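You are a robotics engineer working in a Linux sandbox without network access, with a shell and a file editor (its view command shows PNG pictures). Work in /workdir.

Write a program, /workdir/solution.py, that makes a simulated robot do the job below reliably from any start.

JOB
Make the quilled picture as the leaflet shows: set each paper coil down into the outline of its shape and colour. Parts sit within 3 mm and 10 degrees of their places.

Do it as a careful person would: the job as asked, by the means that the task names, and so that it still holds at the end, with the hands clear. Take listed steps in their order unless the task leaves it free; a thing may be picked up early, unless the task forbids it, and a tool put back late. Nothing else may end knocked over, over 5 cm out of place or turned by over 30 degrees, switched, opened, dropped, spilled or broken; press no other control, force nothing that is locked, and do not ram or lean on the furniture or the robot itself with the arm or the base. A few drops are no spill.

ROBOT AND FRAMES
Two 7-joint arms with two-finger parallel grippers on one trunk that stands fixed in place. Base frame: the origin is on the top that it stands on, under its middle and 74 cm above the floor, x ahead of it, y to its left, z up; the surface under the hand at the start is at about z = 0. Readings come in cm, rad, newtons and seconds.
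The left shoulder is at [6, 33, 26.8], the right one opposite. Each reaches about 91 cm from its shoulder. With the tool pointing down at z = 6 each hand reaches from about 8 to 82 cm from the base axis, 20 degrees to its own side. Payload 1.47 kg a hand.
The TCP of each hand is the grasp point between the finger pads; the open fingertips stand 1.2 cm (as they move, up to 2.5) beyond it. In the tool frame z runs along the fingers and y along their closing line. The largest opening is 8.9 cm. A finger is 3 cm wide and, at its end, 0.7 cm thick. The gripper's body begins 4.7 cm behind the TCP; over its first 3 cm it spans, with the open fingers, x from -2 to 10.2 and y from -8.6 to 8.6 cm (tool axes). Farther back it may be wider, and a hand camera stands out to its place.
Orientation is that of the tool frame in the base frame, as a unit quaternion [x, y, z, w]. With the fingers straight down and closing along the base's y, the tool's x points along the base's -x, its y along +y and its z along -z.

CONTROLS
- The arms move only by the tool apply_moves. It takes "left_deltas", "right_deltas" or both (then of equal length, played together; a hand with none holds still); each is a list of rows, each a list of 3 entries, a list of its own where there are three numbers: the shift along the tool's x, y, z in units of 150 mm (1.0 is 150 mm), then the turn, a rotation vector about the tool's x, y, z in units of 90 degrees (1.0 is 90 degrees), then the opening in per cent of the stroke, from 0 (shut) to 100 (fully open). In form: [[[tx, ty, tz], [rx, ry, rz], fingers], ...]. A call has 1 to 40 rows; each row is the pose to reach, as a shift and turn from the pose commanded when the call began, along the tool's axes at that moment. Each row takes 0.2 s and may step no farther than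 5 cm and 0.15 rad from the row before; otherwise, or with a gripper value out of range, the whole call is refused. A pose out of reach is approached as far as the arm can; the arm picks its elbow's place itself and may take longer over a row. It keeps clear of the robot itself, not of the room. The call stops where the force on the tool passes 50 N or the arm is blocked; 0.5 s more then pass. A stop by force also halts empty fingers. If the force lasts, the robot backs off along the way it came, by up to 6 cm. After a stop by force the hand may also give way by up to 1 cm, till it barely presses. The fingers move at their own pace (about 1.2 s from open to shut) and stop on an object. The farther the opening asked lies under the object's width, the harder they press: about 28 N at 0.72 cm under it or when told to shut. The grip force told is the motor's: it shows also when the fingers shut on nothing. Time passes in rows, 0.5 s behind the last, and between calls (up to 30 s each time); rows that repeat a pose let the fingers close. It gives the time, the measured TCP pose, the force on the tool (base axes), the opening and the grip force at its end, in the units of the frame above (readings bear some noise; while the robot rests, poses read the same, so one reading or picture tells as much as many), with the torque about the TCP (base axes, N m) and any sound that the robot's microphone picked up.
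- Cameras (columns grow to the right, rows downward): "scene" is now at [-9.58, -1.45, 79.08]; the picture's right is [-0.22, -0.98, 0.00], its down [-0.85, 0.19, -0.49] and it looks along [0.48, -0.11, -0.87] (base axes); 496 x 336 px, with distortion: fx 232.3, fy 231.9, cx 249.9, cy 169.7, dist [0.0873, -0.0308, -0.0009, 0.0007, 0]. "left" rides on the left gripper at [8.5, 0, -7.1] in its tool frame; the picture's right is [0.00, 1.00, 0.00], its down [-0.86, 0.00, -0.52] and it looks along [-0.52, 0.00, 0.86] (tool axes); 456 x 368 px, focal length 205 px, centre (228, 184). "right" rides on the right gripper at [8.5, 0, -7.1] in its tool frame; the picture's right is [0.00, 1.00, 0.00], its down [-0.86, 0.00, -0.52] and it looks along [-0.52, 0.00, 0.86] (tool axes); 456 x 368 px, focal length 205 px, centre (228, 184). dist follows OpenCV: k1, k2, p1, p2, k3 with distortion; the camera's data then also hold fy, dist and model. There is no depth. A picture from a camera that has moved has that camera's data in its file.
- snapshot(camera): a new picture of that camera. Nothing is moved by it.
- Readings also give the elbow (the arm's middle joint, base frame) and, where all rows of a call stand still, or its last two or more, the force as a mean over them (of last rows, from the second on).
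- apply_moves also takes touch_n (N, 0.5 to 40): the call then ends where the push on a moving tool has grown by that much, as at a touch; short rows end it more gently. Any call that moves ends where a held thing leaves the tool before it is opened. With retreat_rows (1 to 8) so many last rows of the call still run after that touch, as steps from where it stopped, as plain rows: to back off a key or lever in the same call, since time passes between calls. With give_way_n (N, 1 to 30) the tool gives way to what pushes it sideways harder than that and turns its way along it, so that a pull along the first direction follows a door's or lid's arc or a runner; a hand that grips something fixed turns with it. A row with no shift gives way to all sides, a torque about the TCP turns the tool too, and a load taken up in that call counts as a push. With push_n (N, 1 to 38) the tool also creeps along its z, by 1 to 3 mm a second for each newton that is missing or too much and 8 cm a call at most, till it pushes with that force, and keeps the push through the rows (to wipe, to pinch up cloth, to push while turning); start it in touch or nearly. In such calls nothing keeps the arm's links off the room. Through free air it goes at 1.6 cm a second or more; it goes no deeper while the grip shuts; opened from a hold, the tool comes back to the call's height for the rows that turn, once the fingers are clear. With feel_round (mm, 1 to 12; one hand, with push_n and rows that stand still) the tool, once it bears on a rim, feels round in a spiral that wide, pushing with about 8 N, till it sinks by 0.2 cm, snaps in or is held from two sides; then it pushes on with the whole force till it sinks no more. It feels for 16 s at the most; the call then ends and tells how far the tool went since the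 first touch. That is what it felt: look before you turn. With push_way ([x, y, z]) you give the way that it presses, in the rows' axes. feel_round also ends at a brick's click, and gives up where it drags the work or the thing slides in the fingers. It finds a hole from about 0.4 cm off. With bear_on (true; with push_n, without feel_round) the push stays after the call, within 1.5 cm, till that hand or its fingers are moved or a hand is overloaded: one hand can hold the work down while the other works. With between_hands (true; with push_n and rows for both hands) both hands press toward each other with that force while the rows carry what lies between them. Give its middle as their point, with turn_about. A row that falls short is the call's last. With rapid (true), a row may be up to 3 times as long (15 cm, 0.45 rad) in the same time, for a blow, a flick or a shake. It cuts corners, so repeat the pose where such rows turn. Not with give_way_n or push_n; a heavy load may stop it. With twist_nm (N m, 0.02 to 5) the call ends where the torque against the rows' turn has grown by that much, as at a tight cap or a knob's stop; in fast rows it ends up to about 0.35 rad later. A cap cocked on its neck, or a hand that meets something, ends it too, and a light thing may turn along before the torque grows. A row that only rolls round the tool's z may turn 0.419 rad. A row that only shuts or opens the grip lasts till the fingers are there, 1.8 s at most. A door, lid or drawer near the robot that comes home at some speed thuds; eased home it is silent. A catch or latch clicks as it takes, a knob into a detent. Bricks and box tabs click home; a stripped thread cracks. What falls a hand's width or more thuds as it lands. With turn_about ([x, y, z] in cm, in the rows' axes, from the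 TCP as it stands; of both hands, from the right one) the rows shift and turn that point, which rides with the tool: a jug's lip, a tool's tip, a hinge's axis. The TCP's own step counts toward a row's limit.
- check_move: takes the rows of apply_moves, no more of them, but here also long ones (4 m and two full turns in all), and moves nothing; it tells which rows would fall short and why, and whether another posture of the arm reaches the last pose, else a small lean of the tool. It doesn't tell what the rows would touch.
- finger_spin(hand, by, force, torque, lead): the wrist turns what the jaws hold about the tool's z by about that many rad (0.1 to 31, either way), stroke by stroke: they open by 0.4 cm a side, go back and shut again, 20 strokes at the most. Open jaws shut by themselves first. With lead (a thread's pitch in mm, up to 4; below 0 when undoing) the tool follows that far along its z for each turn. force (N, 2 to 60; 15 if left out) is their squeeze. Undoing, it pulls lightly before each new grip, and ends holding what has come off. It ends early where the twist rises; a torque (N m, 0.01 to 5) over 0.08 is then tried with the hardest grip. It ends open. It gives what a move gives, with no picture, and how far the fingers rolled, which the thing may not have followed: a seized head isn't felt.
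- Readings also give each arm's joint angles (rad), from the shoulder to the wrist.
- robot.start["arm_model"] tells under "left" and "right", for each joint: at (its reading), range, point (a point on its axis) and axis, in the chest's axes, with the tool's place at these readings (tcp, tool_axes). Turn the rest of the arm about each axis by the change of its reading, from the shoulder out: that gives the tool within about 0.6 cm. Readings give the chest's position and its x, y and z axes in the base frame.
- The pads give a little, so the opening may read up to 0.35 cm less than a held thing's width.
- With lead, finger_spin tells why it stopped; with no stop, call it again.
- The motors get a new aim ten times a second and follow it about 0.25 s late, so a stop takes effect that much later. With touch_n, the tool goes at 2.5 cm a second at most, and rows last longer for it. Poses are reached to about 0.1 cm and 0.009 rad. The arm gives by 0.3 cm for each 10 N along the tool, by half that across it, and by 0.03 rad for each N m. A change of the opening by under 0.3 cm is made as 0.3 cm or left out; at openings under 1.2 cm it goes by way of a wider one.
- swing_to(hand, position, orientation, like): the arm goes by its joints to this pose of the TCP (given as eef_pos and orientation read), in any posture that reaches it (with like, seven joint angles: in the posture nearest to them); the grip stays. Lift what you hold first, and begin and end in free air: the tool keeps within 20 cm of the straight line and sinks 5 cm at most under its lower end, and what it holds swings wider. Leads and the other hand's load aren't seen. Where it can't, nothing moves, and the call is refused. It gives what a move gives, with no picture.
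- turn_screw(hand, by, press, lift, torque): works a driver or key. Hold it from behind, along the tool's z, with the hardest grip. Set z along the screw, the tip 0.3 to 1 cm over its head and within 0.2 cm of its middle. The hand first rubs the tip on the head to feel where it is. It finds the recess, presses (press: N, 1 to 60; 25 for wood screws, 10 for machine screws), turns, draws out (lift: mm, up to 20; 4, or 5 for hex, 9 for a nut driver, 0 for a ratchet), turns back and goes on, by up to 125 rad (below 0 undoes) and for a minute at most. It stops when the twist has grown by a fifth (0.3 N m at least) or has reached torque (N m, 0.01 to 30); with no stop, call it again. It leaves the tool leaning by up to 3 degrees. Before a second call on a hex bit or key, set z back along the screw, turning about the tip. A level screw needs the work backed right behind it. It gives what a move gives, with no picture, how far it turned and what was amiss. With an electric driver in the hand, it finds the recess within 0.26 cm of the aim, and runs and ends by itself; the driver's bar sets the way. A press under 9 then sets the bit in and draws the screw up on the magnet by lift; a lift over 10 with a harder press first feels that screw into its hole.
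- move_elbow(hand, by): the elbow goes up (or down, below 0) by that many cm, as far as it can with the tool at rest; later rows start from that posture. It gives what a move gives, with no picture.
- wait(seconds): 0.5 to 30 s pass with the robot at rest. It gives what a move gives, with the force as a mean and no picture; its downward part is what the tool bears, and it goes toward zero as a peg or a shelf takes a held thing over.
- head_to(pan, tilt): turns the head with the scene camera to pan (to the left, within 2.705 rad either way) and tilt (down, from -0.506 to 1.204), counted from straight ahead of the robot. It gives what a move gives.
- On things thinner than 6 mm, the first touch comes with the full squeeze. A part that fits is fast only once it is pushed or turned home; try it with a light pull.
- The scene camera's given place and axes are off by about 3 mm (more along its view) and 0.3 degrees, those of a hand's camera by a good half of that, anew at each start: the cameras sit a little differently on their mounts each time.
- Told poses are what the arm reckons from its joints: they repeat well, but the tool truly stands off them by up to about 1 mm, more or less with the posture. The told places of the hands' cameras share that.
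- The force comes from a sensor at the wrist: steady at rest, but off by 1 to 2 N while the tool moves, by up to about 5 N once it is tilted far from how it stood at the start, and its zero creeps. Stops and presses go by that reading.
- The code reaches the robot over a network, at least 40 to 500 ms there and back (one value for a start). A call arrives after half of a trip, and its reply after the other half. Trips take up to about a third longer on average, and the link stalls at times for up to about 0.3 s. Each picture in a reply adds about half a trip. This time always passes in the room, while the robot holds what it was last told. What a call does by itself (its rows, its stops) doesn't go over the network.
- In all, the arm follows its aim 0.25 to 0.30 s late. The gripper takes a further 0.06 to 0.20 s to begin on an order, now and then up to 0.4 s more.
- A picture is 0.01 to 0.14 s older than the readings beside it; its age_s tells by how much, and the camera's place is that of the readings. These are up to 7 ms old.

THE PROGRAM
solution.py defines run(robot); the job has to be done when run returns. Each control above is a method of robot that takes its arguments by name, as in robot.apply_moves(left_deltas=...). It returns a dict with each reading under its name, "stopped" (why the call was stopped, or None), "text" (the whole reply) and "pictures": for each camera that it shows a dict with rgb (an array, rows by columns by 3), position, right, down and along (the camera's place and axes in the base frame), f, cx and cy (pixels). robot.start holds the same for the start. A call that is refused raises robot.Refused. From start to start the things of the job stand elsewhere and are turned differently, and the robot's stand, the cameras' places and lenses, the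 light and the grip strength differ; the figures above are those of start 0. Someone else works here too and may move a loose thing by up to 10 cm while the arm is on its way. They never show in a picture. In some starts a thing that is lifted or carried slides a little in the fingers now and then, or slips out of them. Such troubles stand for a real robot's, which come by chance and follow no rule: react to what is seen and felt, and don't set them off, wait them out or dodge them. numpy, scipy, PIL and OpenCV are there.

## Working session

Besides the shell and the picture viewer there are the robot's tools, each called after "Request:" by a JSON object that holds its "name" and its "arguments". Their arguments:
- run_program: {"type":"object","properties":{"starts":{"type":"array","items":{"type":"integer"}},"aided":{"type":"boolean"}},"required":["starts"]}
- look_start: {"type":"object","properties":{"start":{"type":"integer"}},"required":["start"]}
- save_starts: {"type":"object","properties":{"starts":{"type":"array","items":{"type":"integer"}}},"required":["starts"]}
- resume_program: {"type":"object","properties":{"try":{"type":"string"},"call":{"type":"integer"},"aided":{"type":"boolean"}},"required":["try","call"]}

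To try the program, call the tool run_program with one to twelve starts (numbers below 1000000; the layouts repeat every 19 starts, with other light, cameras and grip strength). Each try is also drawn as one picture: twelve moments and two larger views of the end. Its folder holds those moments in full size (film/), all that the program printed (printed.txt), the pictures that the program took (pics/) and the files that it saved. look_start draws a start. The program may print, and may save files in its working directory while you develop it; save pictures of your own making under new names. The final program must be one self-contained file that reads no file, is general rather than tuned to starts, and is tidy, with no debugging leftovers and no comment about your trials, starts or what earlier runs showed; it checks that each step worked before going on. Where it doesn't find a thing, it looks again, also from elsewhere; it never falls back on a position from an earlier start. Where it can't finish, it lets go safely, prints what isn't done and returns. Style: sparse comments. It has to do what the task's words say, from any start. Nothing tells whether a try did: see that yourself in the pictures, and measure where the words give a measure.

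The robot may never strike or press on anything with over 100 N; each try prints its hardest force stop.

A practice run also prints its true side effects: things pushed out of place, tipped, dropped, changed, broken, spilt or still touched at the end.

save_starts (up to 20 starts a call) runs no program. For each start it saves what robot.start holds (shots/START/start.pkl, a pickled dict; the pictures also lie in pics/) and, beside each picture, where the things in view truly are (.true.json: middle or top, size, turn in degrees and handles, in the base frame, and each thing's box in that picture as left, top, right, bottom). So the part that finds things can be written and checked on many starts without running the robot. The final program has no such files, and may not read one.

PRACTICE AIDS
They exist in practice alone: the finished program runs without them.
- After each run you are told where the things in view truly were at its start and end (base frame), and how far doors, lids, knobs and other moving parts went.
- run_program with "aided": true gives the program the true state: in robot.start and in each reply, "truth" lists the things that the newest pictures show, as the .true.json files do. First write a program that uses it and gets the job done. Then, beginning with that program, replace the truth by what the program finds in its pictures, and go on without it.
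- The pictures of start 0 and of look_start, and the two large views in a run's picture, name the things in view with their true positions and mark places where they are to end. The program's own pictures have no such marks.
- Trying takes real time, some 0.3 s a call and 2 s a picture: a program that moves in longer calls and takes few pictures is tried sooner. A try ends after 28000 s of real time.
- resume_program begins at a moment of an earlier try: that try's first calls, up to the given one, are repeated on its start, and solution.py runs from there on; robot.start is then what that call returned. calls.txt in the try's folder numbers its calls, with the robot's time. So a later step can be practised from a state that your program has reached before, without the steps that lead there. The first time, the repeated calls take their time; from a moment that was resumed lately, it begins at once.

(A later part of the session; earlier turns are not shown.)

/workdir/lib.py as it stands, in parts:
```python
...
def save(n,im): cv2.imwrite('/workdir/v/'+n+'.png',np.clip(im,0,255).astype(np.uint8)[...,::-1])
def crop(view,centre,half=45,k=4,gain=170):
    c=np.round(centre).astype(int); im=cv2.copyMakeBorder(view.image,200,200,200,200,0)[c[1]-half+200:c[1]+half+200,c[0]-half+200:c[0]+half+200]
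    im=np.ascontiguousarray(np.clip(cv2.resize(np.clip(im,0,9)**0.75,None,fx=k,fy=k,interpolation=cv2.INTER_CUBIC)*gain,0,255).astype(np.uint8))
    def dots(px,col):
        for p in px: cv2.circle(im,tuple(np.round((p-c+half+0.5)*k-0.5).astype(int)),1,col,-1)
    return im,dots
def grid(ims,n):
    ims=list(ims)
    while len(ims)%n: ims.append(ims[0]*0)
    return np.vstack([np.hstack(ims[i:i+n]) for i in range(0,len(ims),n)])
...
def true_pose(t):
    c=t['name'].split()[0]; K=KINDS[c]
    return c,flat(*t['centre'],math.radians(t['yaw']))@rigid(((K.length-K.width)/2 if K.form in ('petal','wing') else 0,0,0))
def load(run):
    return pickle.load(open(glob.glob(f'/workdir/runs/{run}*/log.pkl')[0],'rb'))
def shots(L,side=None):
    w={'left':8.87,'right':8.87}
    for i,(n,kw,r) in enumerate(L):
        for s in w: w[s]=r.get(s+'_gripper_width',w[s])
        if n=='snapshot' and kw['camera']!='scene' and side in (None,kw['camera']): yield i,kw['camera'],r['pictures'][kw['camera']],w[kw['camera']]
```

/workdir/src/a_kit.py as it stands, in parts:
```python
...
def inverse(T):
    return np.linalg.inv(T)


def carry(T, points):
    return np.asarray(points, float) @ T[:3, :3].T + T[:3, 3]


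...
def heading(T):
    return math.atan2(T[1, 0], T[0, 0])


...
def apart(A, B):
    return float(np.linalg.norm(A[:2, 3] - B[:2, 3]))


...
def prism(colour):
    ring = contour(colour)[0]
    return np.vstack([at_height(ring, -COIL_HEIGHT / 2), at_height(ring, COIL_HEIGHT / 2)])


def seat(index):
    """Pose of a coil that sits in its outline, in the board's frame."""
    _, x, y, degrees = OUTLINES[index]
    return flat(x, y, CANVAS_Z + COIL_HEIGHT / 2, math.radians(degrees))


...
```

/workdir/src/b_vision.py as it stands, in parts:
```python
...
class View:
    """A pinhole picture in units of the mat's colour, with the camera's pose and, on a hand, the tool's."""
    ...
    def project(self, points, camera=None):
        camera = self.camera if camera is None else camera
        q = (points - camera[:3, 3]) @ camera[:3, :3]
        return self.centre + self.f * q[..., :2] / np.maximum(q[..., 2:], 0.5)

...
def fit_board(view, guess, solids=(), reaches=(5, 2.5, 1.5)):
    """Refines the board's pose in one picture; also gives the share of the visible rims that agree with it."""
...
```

```bash
cd /workdir && cat > t17.py <<'E'
from lib import *
L=load(sys.argv[1])
a,b=int(sys.argv[2]),int(sys.argv[3])
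for i in range(a,b):
    n,kw,r=L[i]
    if 'left_eef_pos' not in r: print(i,n,kw); continue
    s='left' if 'left_deltas' in kw or kw.get('hand')=='left' else 'right'
    rows=kw.get(s+'_deltas',[])
    print(i,n,s,len(rows),{k:v for k,v in kw.items() if 'deltas' not in k},r['time'],r[s+'_eef_pos'],'el',r[s+'_elbow'],'F',r[s+'_ft_force'],'j',r.get(s+'_joint angles'),r['stopped'] or '')
E
python3 t17.py 008_start3 1 68
```

```text
1 move_elbow right 0 {'hand': 'right', 'by': 20} 2.8 [40.95, -21.5, 29.43] el [2.8, -40.8, 55.4] F [0.0, 0.2, 0.2] j [0.892, -0.433, -0.478, 2.218, -0.201, 1.316, -2.637] 
2 apply_moves right 21 {'rapid': True} 7.8 [33.94, -28.62, 19.96] el [-7.69, -29.71, 53.0] F [0.3, 0.2, -0.2] j [-0.138, -0.661, 0.265, 2.683, 0.182, 1.114, 1.567] 
3 apply_moves left 8 {'rapid': True} 10.1 [34.22, 5.37, 9.58] el [9.41, 30.0, 56.2] F [-0.1, -0.4, 0.3] j [1.087, -0.026, -0.314, 2.494, -0.005, 0.674, -2.354] 
4 snapshot {'camera': 'left'}
5 apply_moves left 8 {'rapid': True} 12.8 [34.31, 5.36, 9.49] el [9.4, 29.89, 56.2] F [0.0, 0.0, 0.1] j [1.019, -0.023, -0.244, 2.494, -0.017, 0.67, -0.763] 
6 snapshot {'camera': 'left'}
7 apply_moves left 8 {'rapid': True} 15.6 [34.18, 5.4, 9.46] el [9.4, 29.89, 56.2] F [0.0, 0.0, -0.2] j [0.958, -0.023, -0.183, 2.494, -0.009, 0.672, 0.789] 
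8 snapshot {'camera': 'left'}
9 apply_moves left 8 {'rapid': True} 18.3 [34.24, 5.4, 9.48] el [9.29, 29.9, 56.21] F [-0.1, -0.3, -0.1] j [0.897, -0.024, -0.124, 2.496, 0.0, 0.67, 2.358] 
10 snapshot {'camera': 'left'}
11 apply_moves left 7 {'rapid': True} 21.0 [33.97, 27.47, 14.99] el [-3.49, 41.2, 53.81] F [0.1, -0.1, -0.2] j [0.56, -0.595, -0.372, 2.78, -0.257, 0.934, 1.972] 
12 snapshot {'camera': 'left'}
13 apply_moves left 5 {'rapid': True} 23.1 [33.98, 39.44, 19.98] el [-7.9, 41.49, 51.68] F [-0.3, -0.2, -0.2] j [0.382, -0.726, -0.543, 2.658, -0.379, 1.162, 1.684] 
14 move_elbow left 0 {'hand': 'left', 'by': 20} 24.3 [33.99, 39.43, 19.97] el [-7.51, 36.41, 53.11] F [0.0, -0.1, 0.1] j [0.126, -0.651, -0.319, 2.667, -0.213, 1.114, 1.534] 
15 snapshot {'camera': 'left'}
16 apply_moves right 10 {'rapid': True} 27.4 [34.47, 5.97, 9.45] el [17.99, -27.1, 53.4] F [0.0, 0.1, 0.2] j [0.178, 0.323, 0.789, 2.159, -0.333, 0.78, 2.592] 
17 snapshot {'camera': 'right'}
18 apply_moves right 8 {'rapid': True} 30.1 [34.54, 5.8, 9.54] el [21.2, -29.48, 52.11] F [0.1, 0.2, 0.3] j [-0.073, 0.445, 1.059, 2.147, -0.527, 0.838, 1.157] 
19 snapshot {'camera': 'right'}
20 apply_moves right 8 {'rapid': True} 32.8 [34.63, 5.97, 9.44] el [26.5, -32.82, 48.4] F [0.2, 0.2, 0.1] j [-0.239, 0.696, 1.293, 2.11, -0.827, 0.993, -0.208] 
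21 snapshot {'camera': 'right'}
22 apply_moves right 8 {'rapid': True} 35.5 [34.49, 5.92, 9.53] el [30.69, -35.31, 43.19] F [-0.2, 0.3, 0.0] j [-0.304, 0.955, 1.452, 2.082, -1.054, 1.196, -1.656] 
23 snapshot {'camera': 'right'}
24 apply_moves right 22 {'rapid': True} 41.1 [34.01, -16.62, 14.96] el [6.41, -44.88, 54.11] F [0.0, 0.4, -0.1] j [-1.841, 0.524, 2.382, 2.642, -0.438, 0.946, 2.454] 
25 snapshot {'camera': 'right'}
26 apply_moves right 5 {'rapid': True} 43.9 [34.19, -20.8, 16.76] el [3.0, -47.2, 52.81] F [0.1, 0.3, 0.2] j [-2.009, 0.635, 2.452, 2.667, -0.461, 1.038, 2.349] stopped in row 4 (right hand): the arm was blocked (forearm on something outside); the commanded pose is now the measured one
27 move_elbow right 0 {'hand': 'right', 'by': 20} 45.1 [34.18, -20.82, 16.74] el [0.51, -43.0, 54.29] F [0.0, 0.2, 0.1] j [-2.274, 0.546, 2.698, 2.681, -0.279, 0.977, 2.196] 
28 snapshot {'camera': 'right'}
29 apply_moves right 4 {'rapid': True} 50.5 [34.41, -28.67, 20.03] el [-4.01, -45.59, 51.9] F [0.0, 0.5, 0.0] j [-2.405, 0.719, 2.62, 2.658, -0.365, 1.157, 2.046] 
30 move_elbow right 0 {'hand': 'right', 'by': 20} 51.8 [34.41, -28.66, 20.01] el [-5.79, -39.41, 53.4] F [-0.1, 0.4, 0.0] j [-2.737, 0.637, 2.911, 2.67, -0.154, 1.101, 1.862] 
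31 apply_moves left 5 {'rapid': True} 53.6 [38.03, 39.91, 7.82] el [5.09, 35.29, 56.48] F [-0.3, -0.2, 0.0] j [0.176, -0.204, -0.408, 2.733, -0.141, 0.606, 1.461] 
32 snapshot {'camera': 'left'}
33 apply_moves left 6 {'touch_n': 6} 56.8 [37.9, 39.84, 3.75] el [9.39, 34.51, 56.3] F [0.0, -0.1, 0.1] j [0.199, -0.059, -0.422, 2.768, -0.056, 0.422, 1.405] 
34 apply_moves left 1 {} 58.3 [37.9, 39.83, 3.75] el [9.39, 34.51, 56.3] F [0.0, -0.1, 0.1] j [0.199, -0.059, -0.422, 2.77, -0.058, 0.422, 1.405] 
35 snapshot {'camera': 'left'}
36 apply_moves left 17 {} 63.0 [36.27, 10.96, 7.82] el [9.3, 30.7, 56.28] F [-0.3, -0.1, 0.1] j [0.702, -0.044, -0.075, 2.581, 0.003, 0.6, 0.623] 
37 snapshot {'camera': 'left'}
38 apply_moves left 4 {'touch_n': 5} 64.8 [36.55, 10.85, 6.42] el [10.4, 29.79, 56.11] F [-0.3, 0.1, 0.2] j [0.698, 0.009, -0.072, 2.574, -0.002, 0.562, 0.63] 
39 apply_moves left 10 {'touch_n': 4} 67.6 [36.53, 10.72, 5.38] el [11.11, 29.1, 55.89] F [-0.2, 0.1, 0.5] j [0.7, 0.04, -0.068, 2.578, 0.003, 0.527, 0.63] stopped in row 10 (left hand): the force on the tool changed by as much as was asked; the commanded pose now lies on the row's line, as far along as the tool got
40 apply_moves left 1 {} 68.7 [36.53, 10.72, 5.37] el [11.11, 29.1, 55.89] F [0.0, -0.2, 0.0] j [0.7, 0.04, -0.068, 2.578, 0.003, 0.525, 0.63] 
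41 apply_moves left 3 {} 70.1 [36.51, 10.73, 7.84] el [9.49, 30.5, 56.31] F [0.0, -0.1, 0.1] j [0.696, -0.033, -0.066, 2.571, -0.005, 0.604, 0.637] 
42 snapshot {'camera': 'left'}
43 apply_moves left 10 {'rapid': True} 73.2 [44.39, 33.85, 7.68] el [10.99, 33.2, 56.09] F [-0.1, 0.1, 0.0] j [0.284, -0.009, -0.307, 2.545, -0.003, 0.609, 1.854] 
44 snapshot {'camera': 'left'}
45 apply_moves left 6 {'touch_n': 6} 76.4 [44.41, 33.69, 3.76] el [14.3, 32.21, 55.4] F [-0.2, -0.1, 0.2] j [0.281, 0.11, -0.291, 2.56, 0.086, 0.48, 1.778] 
46 apply_moves left 1 {} 77.9 [44.41, 33.69, 3.77] el [14.3, 32.21, 55.4] F [-0.2, -0.2, 0.3] j [0.281, 0.11, -0.291, 2.56, 0.086, 0.48, 1.777] 
47 snapshot {'camera': 'left'}
48 apply_moves left 17 {} 82.4 [41.25, 12.59, 7.68] el [12.0, 29.49, 55.7] F [-0.2, -0.1, 0.0] j [0.539, 0.058, -0.014, 2.464, 0.0, 0.621, 0.904] 
49 snapshot {'camera': 'left'}
50 apply_moves left 4 {'touch_n': 5} 84.2 [41.23, 12.77, 6.34] el [12.89, 28.99, 55.48] F [-0.1, 0.0, 0.2] j [0.534, 0.093, -0.014, 2.468, 0.012, 0.59, 0.892] 
51 apply_moves left 10 {'touch_n': 4} 86.3 [41.29, 12.77, 5.83] el [13.31, 28.8, 55.4] F [-0.5, -0.2, 0.2] j [0.531, 0.108, -0.014, 2.471, 0.019, 0.567, 0.878] stopped in row 7 (left hand): the force on the tool changed by as much as was asked; the commanded pose now lies on the row's line, as far along as the tool got
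52 apply_moves left 3 {} 87.7 [41.34, 12.75, 7.07] el [12.51, 29.31, 55.61] F [-0.3, -0.2, 0.0] j [0.531, 0.075, -0.012, 2.464, 0.017, 0.606, 0.88] 
53 apply_moves left 5 {} 89.4 [41.22, 12.72, 7.81] el [11.9, 29.62, 55.81] F [-0.2, -0.1, -0.3] j [0.531, 0.054, -0.012, 2.463, 0.016, 0.628, 0.881] 
54 snapshot {'camera': 'left'}
55 apply_moves left 4 {'touch_n': 5} 91.3 [41.21, 12.81, 6.33] el [12.9, 28.99, 55.49] F [-0.1, -0.3, 0.1] j [0.531, 0.094, -0.01, 2.468, 0.005, 0.59, 0.901] 
56 apply_moves left 10 {'touch_n': 4} 93.4 [41.26, 12.72, 5.8] el [13.2, 28.8, 55.4] F [-0.5, -0.2, 0.2] j [0.531, 0.105, -0.009, 2.478, 0.009, 0.555, 0.89] stopped in row 7 (left hand): the force on the tool changed by as much as was asked; the commanded pose now lies on the row's line, as far along as the tool got
57 apply_moves left 2 {} 94.5 [41.29, 12.72, 7.03] el [12.41, 29.3, 55.71] F [-0.3, -0.2, -0.2] j [0.529, 0.072, -0.009, 2.473, 0.007, 0.593, 0.89] 
58 apply_moves left 5 {} 96.3 [41.3, 12.73, 7.78] el [12.01, 29.6, 55.79] F [0.0, -0.5, -0.1] j [0.527, 0.058, -0.009, 2.461, 0.016, 0.628, 0.881] 
59 snapshot {'camera': 'left'}
60 apply_moves left 4 {'touch_n': 5} 98.1 [41.17, 12.73, 6.38] el [12.89, 28.98, 55.52] F [0.0, -0.3, 0.1] j [0.527, 0.093, -0.007, 2.47, 0.01, 0.586, 0.894] 
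61 apply_moves left 10 {'touch_n': 4} 100.3 [41.35, 12.73, 5.92] el [13.3, 28.82, 55.4] F [-0.5, -0.1, 0.4] j [0.525, 0.108, -0.007, 2.466, 0.012, 0.574, 0.892] stopped in row 7 (left hand): the force on the tool changed by as much as was asked; the commanded pose now lies on the row's line, as far along as the tool got
62 apply_moves left 3 {} 101.6 [41.33, 12.73, 7.08] el [12.5, 29.31, 55.6] F [-0.2, -0.2, -0.2] j [0.525, 0.077, -0.007, 2.463, 0.01, 0.609, 0.892] 
63 apply_moves left 8 {} 104.1 [44.45, 31.08, 7.92] el [10.81, 32.92, 56.19] F [-0.2, -0.2, 0.1] j [0.276, -0.016, -0.227, 2.546, 0.0, 0.607, 0.813] 
64 snapshot {'camera': 'left'}
65 apply_moves left 16 {'touch_n': 4} 108.6 [44.44, 31.0, 3.81] el [14.4, 31.79, 55.31] F [-0.5, -0.3, 0.4] j [0.272, 0.112, -0.215, 2.553, 0.061, 0.487, 0.785] stopped in row 15 (left hand): the force on the tool changed by as much as was asked; the commanded pose now lies on the row's line, as far along as the tool got
66 apply_moves left 1 {} 109.8 [44.44, 31.0, 3.8] el [14.4, 31.79, 55.31] F [-0.4, -0.3, 0.0] j [0.272, 0.112, -0.215, 2.553, 0.061, 0.487, 0.785] 
67 apply_moves left 5 {} 111.5 [44.5, 31.01, 7.84] el [11.11, 32.8, 56.1] F [-0.3, -0.3, 0.0] j [0.272, -0.007, -0.222, 2.536, 0.005, 0.618, 0.827] 
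```

```bash
cd /workdir && cat > t18.py <<'E'
from lib import *
run=sys.argv[1]
L=load(run); cal=pickle.load(open(glob.glob(f'runs/{run}*/cal.pkl')[0],'rb'))
S={i:(s,p,w) for i,s,p,w in shots(L)}
ims=[]
for a in sys.argv[2:]:
    a=int(a); i=min(k for k in S if k>=a); s,p,w=S[i]
    v=View(p,*cal[s],w)
    im,d=crop(v,v.project(carry(v.tool,np.array([0,0,2.0]))),45,4)
    cv2.putText(im,str(i),(5,20),0,0.6,(255,255,255),2)
    ims.append(im)
save('a',grid(ims,4))
E
python3 t18.py 008_start3 86 87 98 99 522 523 534 535 47 48 792 793
```

```text
(no output)
```

View /workdir/v/a.png

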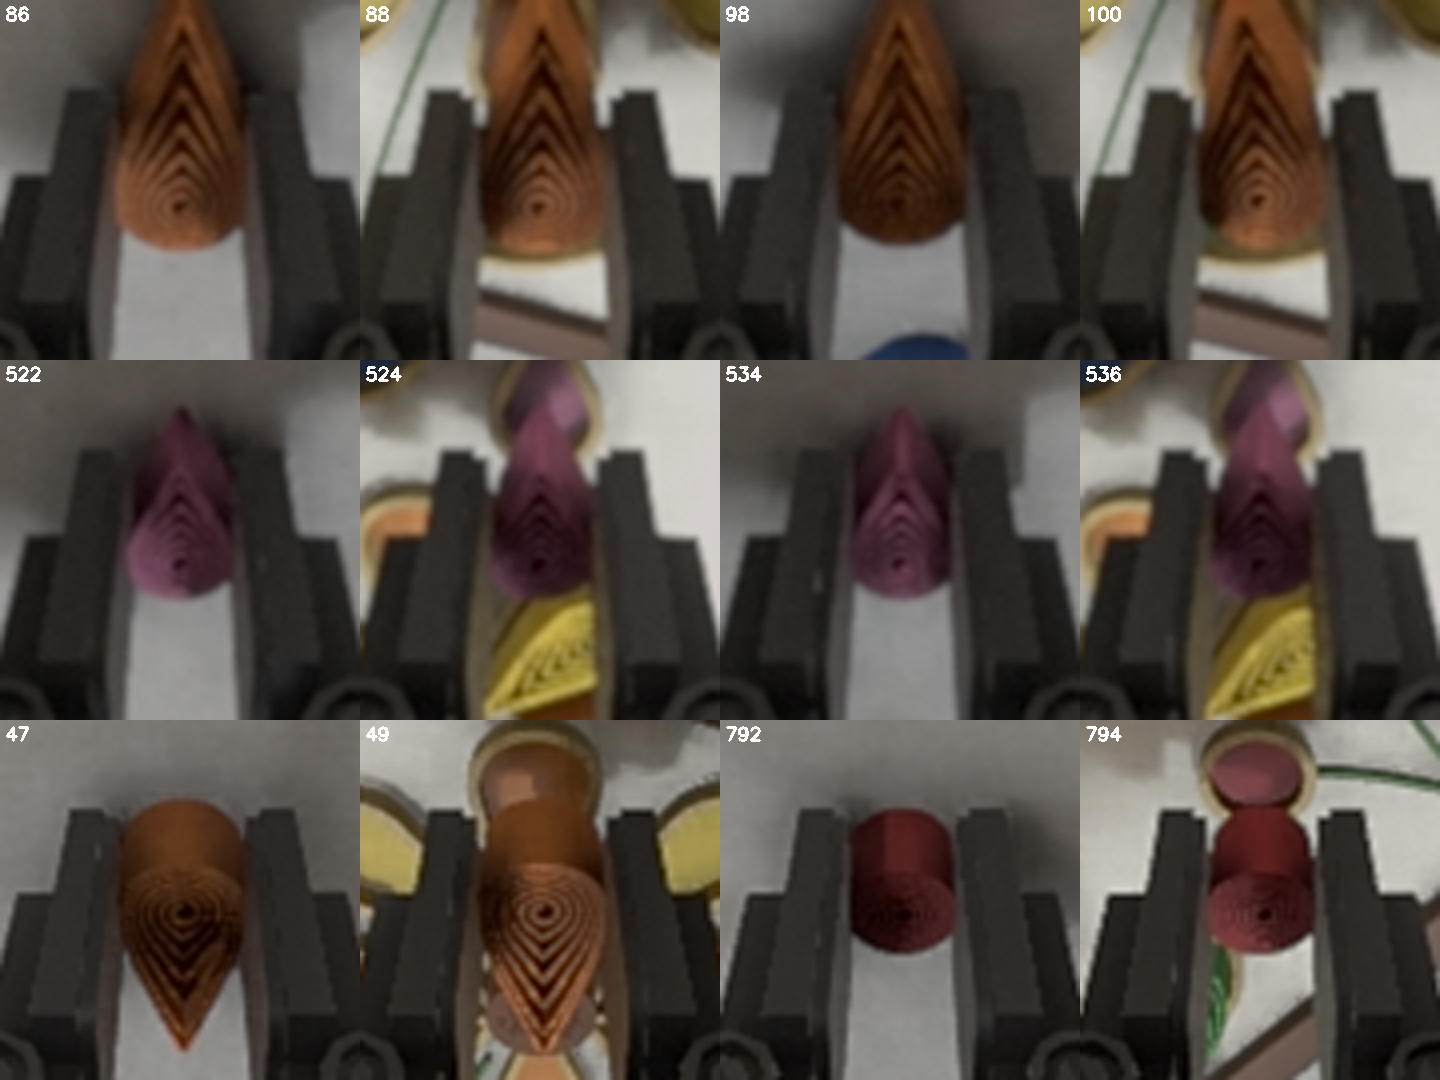

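```bash
cd /workdir && cat > t19.py <<'E'
from lib import *
run=sys.argv[1]
L=load(run); cal=pickle.load(open(glob.glob(f'runs/{run}*/cal.pkl')[0],'rb'))
S={i:(s,p,w) for i,s,p,w in shots(L)}
print([t for t in L[49][2]['truth'] if 'coil' not in t['name']][:30])
for a in sys.argv[2:]:
    i=int(a); s,p,w=S[i]
    v=View(p,*cal[s],w)
    for t in L[i][2]['truth']:
        if 'coil' in t['name'] and np.hypot(*(np.array(t['centre'][:2])-v.tool[:2,3]))<2.5:
            c,T=true_pose(t); print(i,t['name'],t['centre'],t['yaw'],t['tilt'],'in tool',(inverse(v.tool)@T)[:3,3],'tool',v.tool[:3,3],math.degrees(heading(v.tool)))
            b,ag=fit_board(v,cal['table'][0],[carry(T,prism(c))]); 
            k=min(range(19),key=lambda k:apart(b@seat(k),T)); print('   outline',k,(b@seat(k))[:3,3],math.degrees(heading(b@seat(k))),ag,T[:3,3], (inverse(b@seat(k))@T)[:3,3])
E
python3 t19.py 008_start3 47 49 54 59 72 74 79 | cut -c1-1500
```

```text
[{'name': 'framed quilling board', 'centre': [34.5, 6.0, 1.6], 'size': [26.8, 20.8, 2.2], 'yaw': -90.0, 'tilt': 0, 'foot_top_z': [0.5, 2.7]}]
47 orange petal coil [44.7, 32.7, 1.3] 107.0 0 in tool [ 0.107 -0.017  2.507] tool [44.43  33.672  3.808] 106.74286811431567
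   outline 4 [38.413 15.59   2.9  ] 67.29767947008814 0.0 [44.378 33.752  1.3  ] [19.058  1.507 -1.6  ]
49 orange petal coil [40.3, 12.2, 5.2] 22.0 0 in tool [ 0.031 -0.007  2.476] tool [41.292 12.591  7.676] 21.78203958502693
   outline 3 [41.254 12.698  2.863] 22.333740567419316 0.7557251908396947 [41.32  12.612  5.2  ] [ 0.024 -0.106  2.337]
54 orange petal coil [40.2, 12.3, 5.3] 22.0 0 in tool [-0.018 -0.04   2.483] tool [41.268 12.693  7.783] 21.528598967369867
   outline 3 [41.26  12.683  2.877] 22.3268547368927 0.7028985507246377 [41.22  12.712  5.3  ] [-0.029  0.041  2.423]
59 orange petal coil [40.3, 12.3, 5.3] 22.0 0 in tool [ 0.018 -0.021  2.454] tool [41.328 12.698  7.754] 21.56068292806396
   outline 3 [41.265 12.676  2.855] 22.272258678650292 0.753731343283582 [41.32  12.712  5.3  ] [0.06  0.008 2.445]
72 orange petal coil [43.6, 30.3, 1.3] 46.0 0 in tool [-0.031 -0.102  2.486] tool [44.442 31.046  3.787] 45.30374132088785
   outline 4 [38.413 15.59   2.9  ] 67.29767947008814 0.0 [44.364 31.091  1.3  ] [16.597  0.493 -1.6  ]
74 orange petal coil [40.2, 12.2, 5.2] 22.0 0 in tool [-0.055 -0.063  2.537] tool [41.289 12.57   7.737] 21.21410402245257
   outline 3 [41.244 12.687  2.875] 22.299116184639043 0.7709923664122137 [41.22  12.612  5.2  ] [-0.053 -0.063  2.325]
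79 orange petal coil [40.2, 12.3, 2.9] 22.0 0 in tool [ 0.013 -0.025  4.89 ] tool [41.169 12.671  7.79 ] 21.283284970783768
   outline 3 [41.227 12.682  2.902] 22.394142866424687 0.7364864864864865 [41.22  12.712  2.9  ] [ 0.005  0.03  -0.002]
```

```bash
cd /workdir && cat kin.py; grep -n "def like" -A22 explore4.py; for r in 005_start18 006_start2; do python3 - <<E
import pickle,glob
L=pickle.load(open(glob.glob('runs/$r/log.pkl')[0],'rb'))
t=0
for i,(n,kw,r) in enumerate(L):
    if n in('swing_to','move_elbow'):
        s=kw['hand']; print(i,n,{k:v for k,v in kw.items()},round(r['time']-t,1),r[s+'_eef_pos'],r[s+'_joint angles'],'from',pj[s],r['text'][-200:].replace('\n',' | '))
    if 'time' in r: t=r['time']
    if 'left_joint angles' in r: pj={s:r[s+'_joint angles'] for s in('left','right')}
E
done | cut -c1-700
```

```text
from geo import *
class Kin:
    def __init__(s,m):
        s.q0=np.array(m['at']); s.pt=np.array(m['point'])+[0,0,26.82]; s.ax=np.array(m['axis']); s.ax/=np.linalg.norm(s.ax,axis=1)[:,None]
        s.tcp=np.array(m['tcp'])+[0,0,26.82]; s.R=np.array(m['tool_axes']).T; s.rng=np.array(m['range'])
    def fk(s,q):
        R=np.eye(3); t=np.zeros(3); P=[];A=[]
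        for k in range(7):
            P.append(R@s.pt[k]+t); A.append(R@s.ax[k])
            Q=Rot.from_rotvec(s.ax[k]*(q[k]-s.q0[k])).as_matrix()
            t=t+R@(s.pt[k]-Q@s.pt[k]); R=R@Q
        return R@s.tcp+t,R@s.R,np.array(P),np.array(A)
2:def like(side, p, yaw, flip):
3-    s = 1 if side == 'left' else -1
4-    az = math.atan2(p[1] - 33 * s, p[0] - 6); r = math.hypot(p[1] - 33 * s, p[0] - 6) + (7.6 if flip else -7.6)
5-    h = p[2] + 24.67 - 26.82; d = math.hypot(r, h); a, b = 29.77, 35.11
6-    up = math.atan2(r, h) - math.acos((a * a + d * d - b * b) / (2 * a * d))
7-    bend = math.pi - math.acos((a * a + b * b - d * d) / (2 * a * b))
8-    q2 = up - 0.177; q4 = bend + 0.177 + 0.2225
9-    q6 = math.pi - q2 - q4
10-    return [-s * az, q2, 0, q4, 3.0 * flip, -q6 if flip else q6, s * wrap(yaw - az - (0 if flip else math.pi))]
11-def run(robot):
12-    def swing(side, p, yaw, flip):
13-        q = like(side, p, yaw, flip)
14-        try:
15-            r = robot.swing_to(hand=side, position=list(p), orientation=list(Rot.from_matrix(down(yaw)).as_quat()), like=q)
16-            print('swing', side, p, np.round(q, 2), r[side + '_joint angles'], r[side + '_eef_pos'], r[side + '_elbow'], r['time'], r['stopped'])
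17-        except robot.Refused as e:
18-            print('refused', side, p, e)
19-    def probe(side, p0, yaw0, flip, pts):
20-        s = 1 if side == 'left' else -1
21-        R0 = down(yaw0); az0 = math.atan2(p0[1] - 33 * s, p0[0] - 6); base = 0 if flip else math.pi
22-        for x, y in pts:
23-            az = math.atan2(y - 33 * s, x - 6); out = []; why = {}
24-            for q in range(-150, 151, 50):Traceback (most recent call last):
  File "<stdin>", line 2, in <module>
IndexError: list index out of range
Traceback (most recent call last):
  File "<stdin>", line 2, in <module>
IndexError: list index out of range
```

```bash
cd /workdir && python3 - <<'E'
import pickle
S=pickle.load(open('shots/0/start.pkl','rb'))
m=S['arm_model']
for s in ('left','right'):
    print(s)
    for k,v in m[s].items():
        if isinstance(v,list) and isinstance(v[0],dict):
            for j in v: print('  ',j)
        else: print(k,v)
print([k for k in S])
E
cat runs/008_start4/calls.txt | sed -n 90,100p | cut -c1-300; ls runs/008_start4
```

```text
left
at [0.56741, -0.18221, 0.11484, 2.04675, 0.02164, 1.27584, -2.46667]
range [[-3.05433, 3.05433], [-2.02458, 2.05949], [-3.05433, 3.05433], [-0.05236, 3.15905], [-3.05433, 3.05433], [-1.65806, 3.10669], [-3.05433, 3.05433]]
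point [[6.0, 33.0, 0.0], [6.0, 33.0, 0.0], [1.52, 35.85, 28.82], [5.53, 32.59, 29.76], [32.79, 10.6, 27.22], [32.79, 10.6, 27.22], [38.72, 5.85, 17.52]]
axis [[0.0, 0.0, -1.0], [0.5375, 0.8433, 0.0], [0.1528, -0.0974, -0.9835], [0.6289, 0.7772, 0.0207], [-0.7476, 0.5972, 0.2906], [0.6241, 0.7813, 0.0], [-0.0001, 0.0001, 1.0]]
slides [False, False, False, False, False, False, False]
tcp [38.73, 5.85, 2.55]
tool_axes [[-1.0, -0.0008, -0.0001], [-0.0008, 1.0, -0.0001], [0.0001, -0.0001, -1.0]]
right
at [1.22906, -0.55728, -0.97128, 2.19353, -0.46653, 1.31493, -2.67454]
range [[-3.05433, 3.05433], [-2.02458, 2.05949], [-3.05433, 3.05433], [-0.05236, 3.15905], [-3.05433, 3.05433], [-1.65806, 3.10669], [-3.05433, 3.05433]]
point [[6.0, -33.0, 0.0], [6.0, -33.0, 0.0], [0.81, -47.6, 24.87], [5.73, -46.68, 26.44], [38.51, -34.22, 24.48], [38.51, -34.22, 24.48], [45.3, -30.82, 14.79]]
axis [[0.0, 0.0, 1.0], [-0.9422, 0.3352, 0.0], [-0.1773, -0.4983, 0.8487], [-0.2968, 0.8493, 0.4366], [0.8656, 0.4323, -0.2525], [-0.4464, 0.8948, 0.0016], [-0.0002, 0.0017, -1.0]]
slides [False, False, False, False, False, False, False]
tcp [45.3, -30.79, -0.19]
tool_axes [[-1.0, 0.0042, 0.0002], [0.0042, 1.0, 0.0017], [-0.0002, 0.0017, -1.0]]
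['stopped', 'text', 'time', 'left_eef_pos', 'left_orientation', 'left_ft_force', 'left_moment', 'left_gripper_width', 'left_grip_force', 'left_joint angles', 'left_elbow', 'right_eef_pos', 'right_orientation', 'right_ft_force', 'right_moment', 'right_gripper_width', 'right_grip_force', 'right_joint angles', 'right_elbow', 'chest position', 'chest axes', 'head pan, tilt', 'pictures', 'arm_model']
90 158.7 s apply_moves
91 161.7 s apply_moves
92 162.9 s apply_moves
93 164.3 s apply_moves
94 164.7 s snapshot
95 168.6 s apply_moves
96 169.8 s move_elbow
97 173.4 s apply_moves
98 173.7 s snapshot
99 176.5 s apply_moves
100 177.7 s move_elbow
cal.pkl
calls.txt
film
film.png
log.pkl
pics
printed.txt
solution.py
```

```bash
cd /workdir && ls runs/005_start18 runs/006_start2; grep -h -i "swing\|elbow" runs/00[56]*/printed.txt | cut -c1-260 | head -20; grep -B1 swing runs/00[56]*/calls.txt | head -40; python3 t17.py 008_start4 20 32;python3 t17.py 008_start4 58 64; python3 t17.py 008_start4 92 101
```

```text
runs/005_start18:
calls.txt
film
film.png
pics
printed.txt
solution.py

runs/006_start2:
calls.txt
film
film.png
pics
printed.txt
solution.py
swing right (38, -42, 22) [-0.27 -0.46  0.    2.51  0.    1.1  -1.62] [-0.23, -0.459, -0.04, 2.503, -0.019, 1.103, -1.6] [37.99, -42.04, 22.0] [-2.09, -31.29, 55.38] 10.3 None
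swing left (32, 0, 14) [ 0.9  -0.04  0.    2.36  0.    0.82 -0.74] [0.654, -0.044, 0.25, 2.361, 0.012, 0.822, -0.745] [31.98, -0.04, 14.0] [8.21, 29.59, 56.3] 13.0 None
swing left (38, 42, 22) [-0.27 -0.46  0.    2.51  0.    1.1  -1.62] [-0.25, -0.463, -0.023, 2.506, -0.012, 1.098, -1.607] [38.0, 42.08, 21.99] [-2.19, 30.98, 55.4] 21.8 None
swing right (32, 0, 14) [ 0.9  -0.04  0.    2.36  0.    0.82 -0.74] [0.838, -0.044, 0.066, 2.361, 0.005, 0.822, -0.744] [31.96, -0.01, 14.03] [8.39, -29.8, 56.3] 24.0 None
swing right (30, -25, 16) [ 0.32 -0.12  0.    2.39  3.   -0.88  1.82] [0.749, -0.138, -0.391, 2.389, 3.075, -0.881, 1.908] [30.0, -25.05, 16.0] [7.89, -33.91, 56.49] 31.5 None
swing right (30, -25, 16) [ 0.32 -0.12  0.    2.39 -3.   -0.88  1.82] [-0.171, -0.141, 0.449, 2.388, -3.063, -0.88, 1.728] [30.05, -25.0, 15.99] [6.91, -30.9, 56.5] 47.1 None
swing right (38, -42, 22) [-0.27 -0.46  0.    2.51  0.    1.1  -1.62] [-0.241, -0.461, -0.031, 2.503, -0.012, 1.1, -1.606] [38.06, -42.0, 22.02] [-2.08, -31.2, 55.4] 59.6 None
swing left (30, 25, 16) [ 0.32 -0.12  0.    2.39  3.   -0.88  1.82] [0.819, -0.14, -0.454, 2.386, 3.063, -0.885, 1.918] [29.99, 25.02, 16.03] [8.12, 34.07, 56.51] 64.3 None
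swing left (30, 25, 16) [ 0.32 -0.12  0.    2.39 -3.   -0.88  1.82] [-0.14, -0.136, 0.421, 2.386, -3.072, -0.883, 1.735] [30.03, 25.07, 15.98] [7.11, 31.01, 56.5] 74.8 None
swing left (38, 42, 22) [-0.27 -0.46  0.    2.51  0.    1.1  -1.62] [-0.243, -0.463, -0.028, 2.506, -0.009, 1.098, -1.602] [38.05, 41.9, 22.01] [-2.21, 31.09, 55.42] 5.6 None
swing right [ 32.58980933 -28.3114992   12.        ] [ 0.17 -0.55  0.    2.88  0.    0.81 -0.  ] [0.161, -0.55, 0.017, 2.876, 0.009, 0.813, -0.009] [32.61, -28.28, 12.0] [-4.7, -34.6, 54.49] 9.5 None
swing right [ 32.58980933 -28.3114992   12.        ] [ 0.17 -0.55  0.    2.88  0.    0.81 -0.79] [0.197, -0.552, -0.024, 2.878, -0.021, 0.812, -0.768] [32.63, -28.3, 12.0] [-4.61, -35.31, 54.49] 12.8 None
swing right [ 32.58980933 -28.3114992   12.        ] [ 0.17 -0.55  0.    2.88  0.    0.81  0.79] [0.171, -0.548, 0.005, 2.876, 0.0, 0.815, 0.782] [32.62, -28.32, 11.98] [-4.6, -34.81, 54.5] 17.0 None
swing right [ 32.58980933 -28.3114992   12.        ] [ 0.17 -0.55  0.    2.88  0.    0.81 -1.57] [0.185, -0.552, -0.012, 2.88, -0.007, 0.81, -1.564] [32.62, -28.29, 11.97] [-4.7, -35.09, 54.5] 22.1 None
swing right [ 8.35320505 -6.10274315 12.        ] [ 1.48 -0.55  0.    2.88  0.    0.81 -0.  ] [1.454, -0.548, 0.037, 2.873, 0.021, 0.819, -0.014] [8.34, -6.11, 12.01] [4.61, -43.7, 54.52] 26.3 None
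swing right [ 8.35320505 -6.10274315 12.        ] [ 1.48 -0.55  0.    2.88  0.    0.81 -0.79] [1.482, -0.552, 0.005, 2.878, -0.002, 0.815, -0.778] [8.37, -6.12, 11.99] [5.02, -43.81, 54.49] 29.6 None
swing right [ 8.35320505 -6.10274315 12.        ] [ 1.48 -0.55  0.    2.88  0.    0.81  0.79] [1.445, -0.55, 0.042, 2.876, 0.03, 0.817, 0.764] [8.38, -6.13, 11.97] [4.4, -43.69, 54.52] 33.8 None
swing right [ 8.35320505 -6.10274315 12.        ] [ 1.48 -0.55  0.    2.88  0.    0.81 -1.57] [1.484, -0.553, -0.003, 2.88, 0.002, 0.813, -1.578] [8.39, -6.13, 11.98] [5.12, -43.92, 54.5] 38.9 None
swing right [ 21.48656378 -10.8828948   12.        ] [ 0.96  0.    0.    2.38 -3.   -0.76  2.62] [-0.757, -0.555, 1.395, 2.445, -2.443, -0.935, 1.803] [21.47, -10.9, 12.0] [-1.11, -19.21, 52.2] 45.1 None
swing right [ 21.48656378 -10.8828948   12.        ] [ 0.96  0.    0.    2.38 -3.   -0.76  2.09] [-0.731, -0.445, 1.421, 2.426, -2.553, -0.876, 1.407] [21.46, -10.9, 11.97] [0.6, -21.2, 53.6] 48.0 None
runs/005_start18/calls.txt-3 4.5 s apply_moves
runs/005_start18/calls.txt:4 10.3 s swing_to
runs/005_start18/calls.txt:5 13.0 s swing_to
--
runs/005_start18/calls.txt-110 19.9 s check_move
runs/005_start18/calls.txt:111 21.8 s swing_to
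runs/005_start18/calls.txt:112 24.0 s swing_to
--
runs/005_start18/calls.txt-154 27.1 s check_move
runs/005_start18/calls.txt:155 31.5 s swing_to
--
runs/005_start18/calls.txt-275 39.5 s check_move
runs/005_start18/calls.txt:276 47.1 s swing_to
--
runs/005_start18/calls.txt-396 54.7 s check_move
runs/005_start18/calls.txt:397 59.6 s swing_to
runs/005_start18/calls.txt:398 64.3 s swing_to
--
runs/005_start18/calls.txt-433 66.5 s check_move
runs/005_start18/calls.txt:434 74.8 s swing_to
--
runs/006_start2/calls.txt-2 3.0 s apply_moves
runs/006_start2/calls.txt:3 5.6 s swing_to
runs/006_start2/calls.txt:4 9.5 s swing_to
--
runs/006_start2/calls.txt-16 11.1 s check_move
runs/006_start2/calls.txt:17 12.8 s swing_to
--
runs/006_start2/calls.txt-29 14.4 s check_move
runs/006_start2/calls.txt:30 17.0 s swing_to
--
runs/006_start2/calls.txt-42 18.6 s check_move
runs/006_start2/calls.txt:43 22.1 s swing_to
--
runs/006_start2/calls.txt-55 23.7 s check_move
runs/006_start2/calls.txt:56 26.3 s swing_to
--
runs/006_start2/calls.txt-68 27.9 s check_move
runs/006_start2/calls.txt:69 29.6 s swing_to
--
20 snapshot {'camera': 'right'}
21 apply_moves right 8 {'rapid': True} 36.3 [30.01, 5.64, 9.47] el [27.43, -34.18, 47.42] F [0.3, -0.1, -0.2] j [-0.298, 0.764, 1.429, 2.203, -0.916, 1.045, -0.138] 
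22 snapshot {'camera': 'right'}
23 apply_moves right 8 {'rapid': True} 39.3 [29.99, 5.7, 9.51] el [31.5, -36.1, 41.79] F [-0.2, 0.2, 0.1] j [-0.328, 1.03, 1.543, 2.183, -1.124, 1.244, -1.6] 
24 snapshot {'camera': 'right'}
25 apply_moves right 22 {'rapid': True} 45.1 [29.15, -16.13, 15.05] el [5.31, -48.91, 51.99] F [0.0, 0.2, -0.1] j [-1.822, 0.691, 2.456, 2.754, -0.494, 1.016, 2.604] 
26 snapshot {'camera': 'right'}
27 apply_moves right 5 {'rapid': True} 47.5 [29.19, -16.34, 15.1] el [4.02, -47.7, 52.61] F [0.0, 0.1, 0.2] j [-1.909, 0.658, 2.534, 2.759, -0.433, 0.995, 2.543] stopped in row 2 (right hand): the arm was blocked (forearm on something outside); the commanded pose is now the measured one
28 move_elbow right 0 {'hand': 'right', 'by': 20} 48.9 [29.19, -16.35, 15.08] el [0.2, -43.3, 54.1] F [0.0, 0.2, 0.0] j [-2.218, 0.574, 2.84, 2.773, -0.206, 0.934, 2.358] 
29 snapshot {'camera': 'right'}
30 apply_moves right 5 {'rapid': True} 55.6 [29.4, -21.2, 17.04] el [-2.91, -47.0, 51.51] F [0.0, 0.0, -0.1] j [-2.26, 0.75, 2.745, 2.798, -0.312, 1.073, 2.279] stopped in row 4 (right hand): the arm was blocked (forearm on something outside); the commanded pose is now the measured one
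31 move_elbow right 0 {'hand': 'right', 'by': 20} 56.8 [29.38, -21.21, 17.03] el [-4.61, -44.39, 52.2] F [0.1, 0.0, 0.0] j [-2.405, 0.721, 2.883, 2.805, -0.204, 1.049, 2.185] 
58 apply_moves left 1 {} 106.2 [36.67, 12.24, 5.41] el [10.7, 29.8, 55.99] F [0.1, 0.0, 0.4] j [0.546, 0.016, 0.049, 2.611, -0.002, 0.511, 0.969] 
59 apply_moves left 4 {} 107.8 [36.65, 12.24, 7.74] el [8.9, 30.91, 56.4] F [0.4, 0.3, 0.1] j [0.546, -0.056, 0.051, 2.601, 0.003, 0.592, 0.963] 
60 snapshot {'camera': 'left'}
61 apply_moves left 9 {'rapid': True} 111.0 [30.53, 39.12, 19.96] el [-11.0, 33.11, 51.2] F [0.0, -0.2, 0.1] j [-0.051, -0.784, -0.175, 2.758, -0.133, 1.166, 1.45] 
62 apply_moves right 6 {'rapid': True} 112.6 [28.22, -23.38, 15.17] el [-4.9, -47.71, 50.29] F [0.2, 0.1, 0.1] j [-2.325, 0.819, 2.726, 2.885, -0.351, 1.059, 2.028] stopped in row 4 (right hand): the arm was blocked; the commanded pose is now the measured one
63 move_elbow right 0 {'hand': 'right', 'by': 20} 113.9 [28.24, -23.4, 15.17] el [-5.9, -45.8, 50.9] F [0.1, 0.0, 0.0] j [-2.416, 0.796, 2.817, 2.89, -0.274, 1.038, 1.962] 
92 apply_moves right 1 {} 162.9 [27.24, 8.5, 5.32] el [7.7, -19.31, 53.21] F [0.2, 0.0, -0.2] j [-1.491, -0.325, 2.59, 2.246, 0.286, 0.637, 0.52] 
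93 apply_moves right 3 {} 164.3 [27.19, 8.49, 7.85] el [7.5, -20.9, 54.01] F [0.2, -0.5, -0.1] j [-1.452, -0.262, 2.545, 2.239, 0.23, 0.698, 0.559] 
94 snapshot {'camera': 'right'}
95 apply_moves right 14 {'rapid': True} 168.6 [28.31, -17.21, 14.04] el [1.99, -47.3, 52.61] F [0.2, 0.2, -0.1] j [-2.019, 0.67, 2.618, 2.824, -0.396, 0.949, 1.29] stopped in row 9 (right hand): the arm was blocked (forearm on something outside); the commanded pose is now the measured one
96 move_elbow right 0 {'hand': 'right', 'by': 20} 169.8 [28.3, -17.2, 14.04] el [0.89, -46.01, 53.08] F [0.2, 0.1, -0.1] j [-2.105, 0.644, 2.704, 2.829, -0.328, 0.929, 1.234] 
97 apply_moves left 15 {'rapid': True} 173.4 [20.04, -7.37, 8.59] el [8.9, 26.49, 55.71] F [0.0, -0.5, 0.4] j [0.932, 0.065, 0.295, 2.443, 0.014, 0.574, 0.55] stopped in row 15 (left hand): the force on the tool passed its limit at 72 N (the readings are from after the stop) (hand on the other arm); the commanded pose is now the measured one
98 snapshot {'camera': 'left'}
99 apply_moves right 7 {'rapid': True} 176.5 [27.94, -22.2, 13.44] el [-3.19, -46.9, 51.51] F [0.2, 0.1, 0.0] j [-2.288, 0.752, 2.714, 2.902, -0.346, 0.986, 1.236] stopped in row 3 (right hand): the arm was blocked; the commanded pose is now the measured one
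100 move_elbow right 0 {'hand': 'right', 'by': 20} 177.7 [27.94, -22.2, 13.43] el [-4.31, -45.08, 52.0] F [0.2, 0.1, 0.0] j [-2.381, 0.73, 2.812, 2.908, -0.264, 0.967, 1.169] 
```

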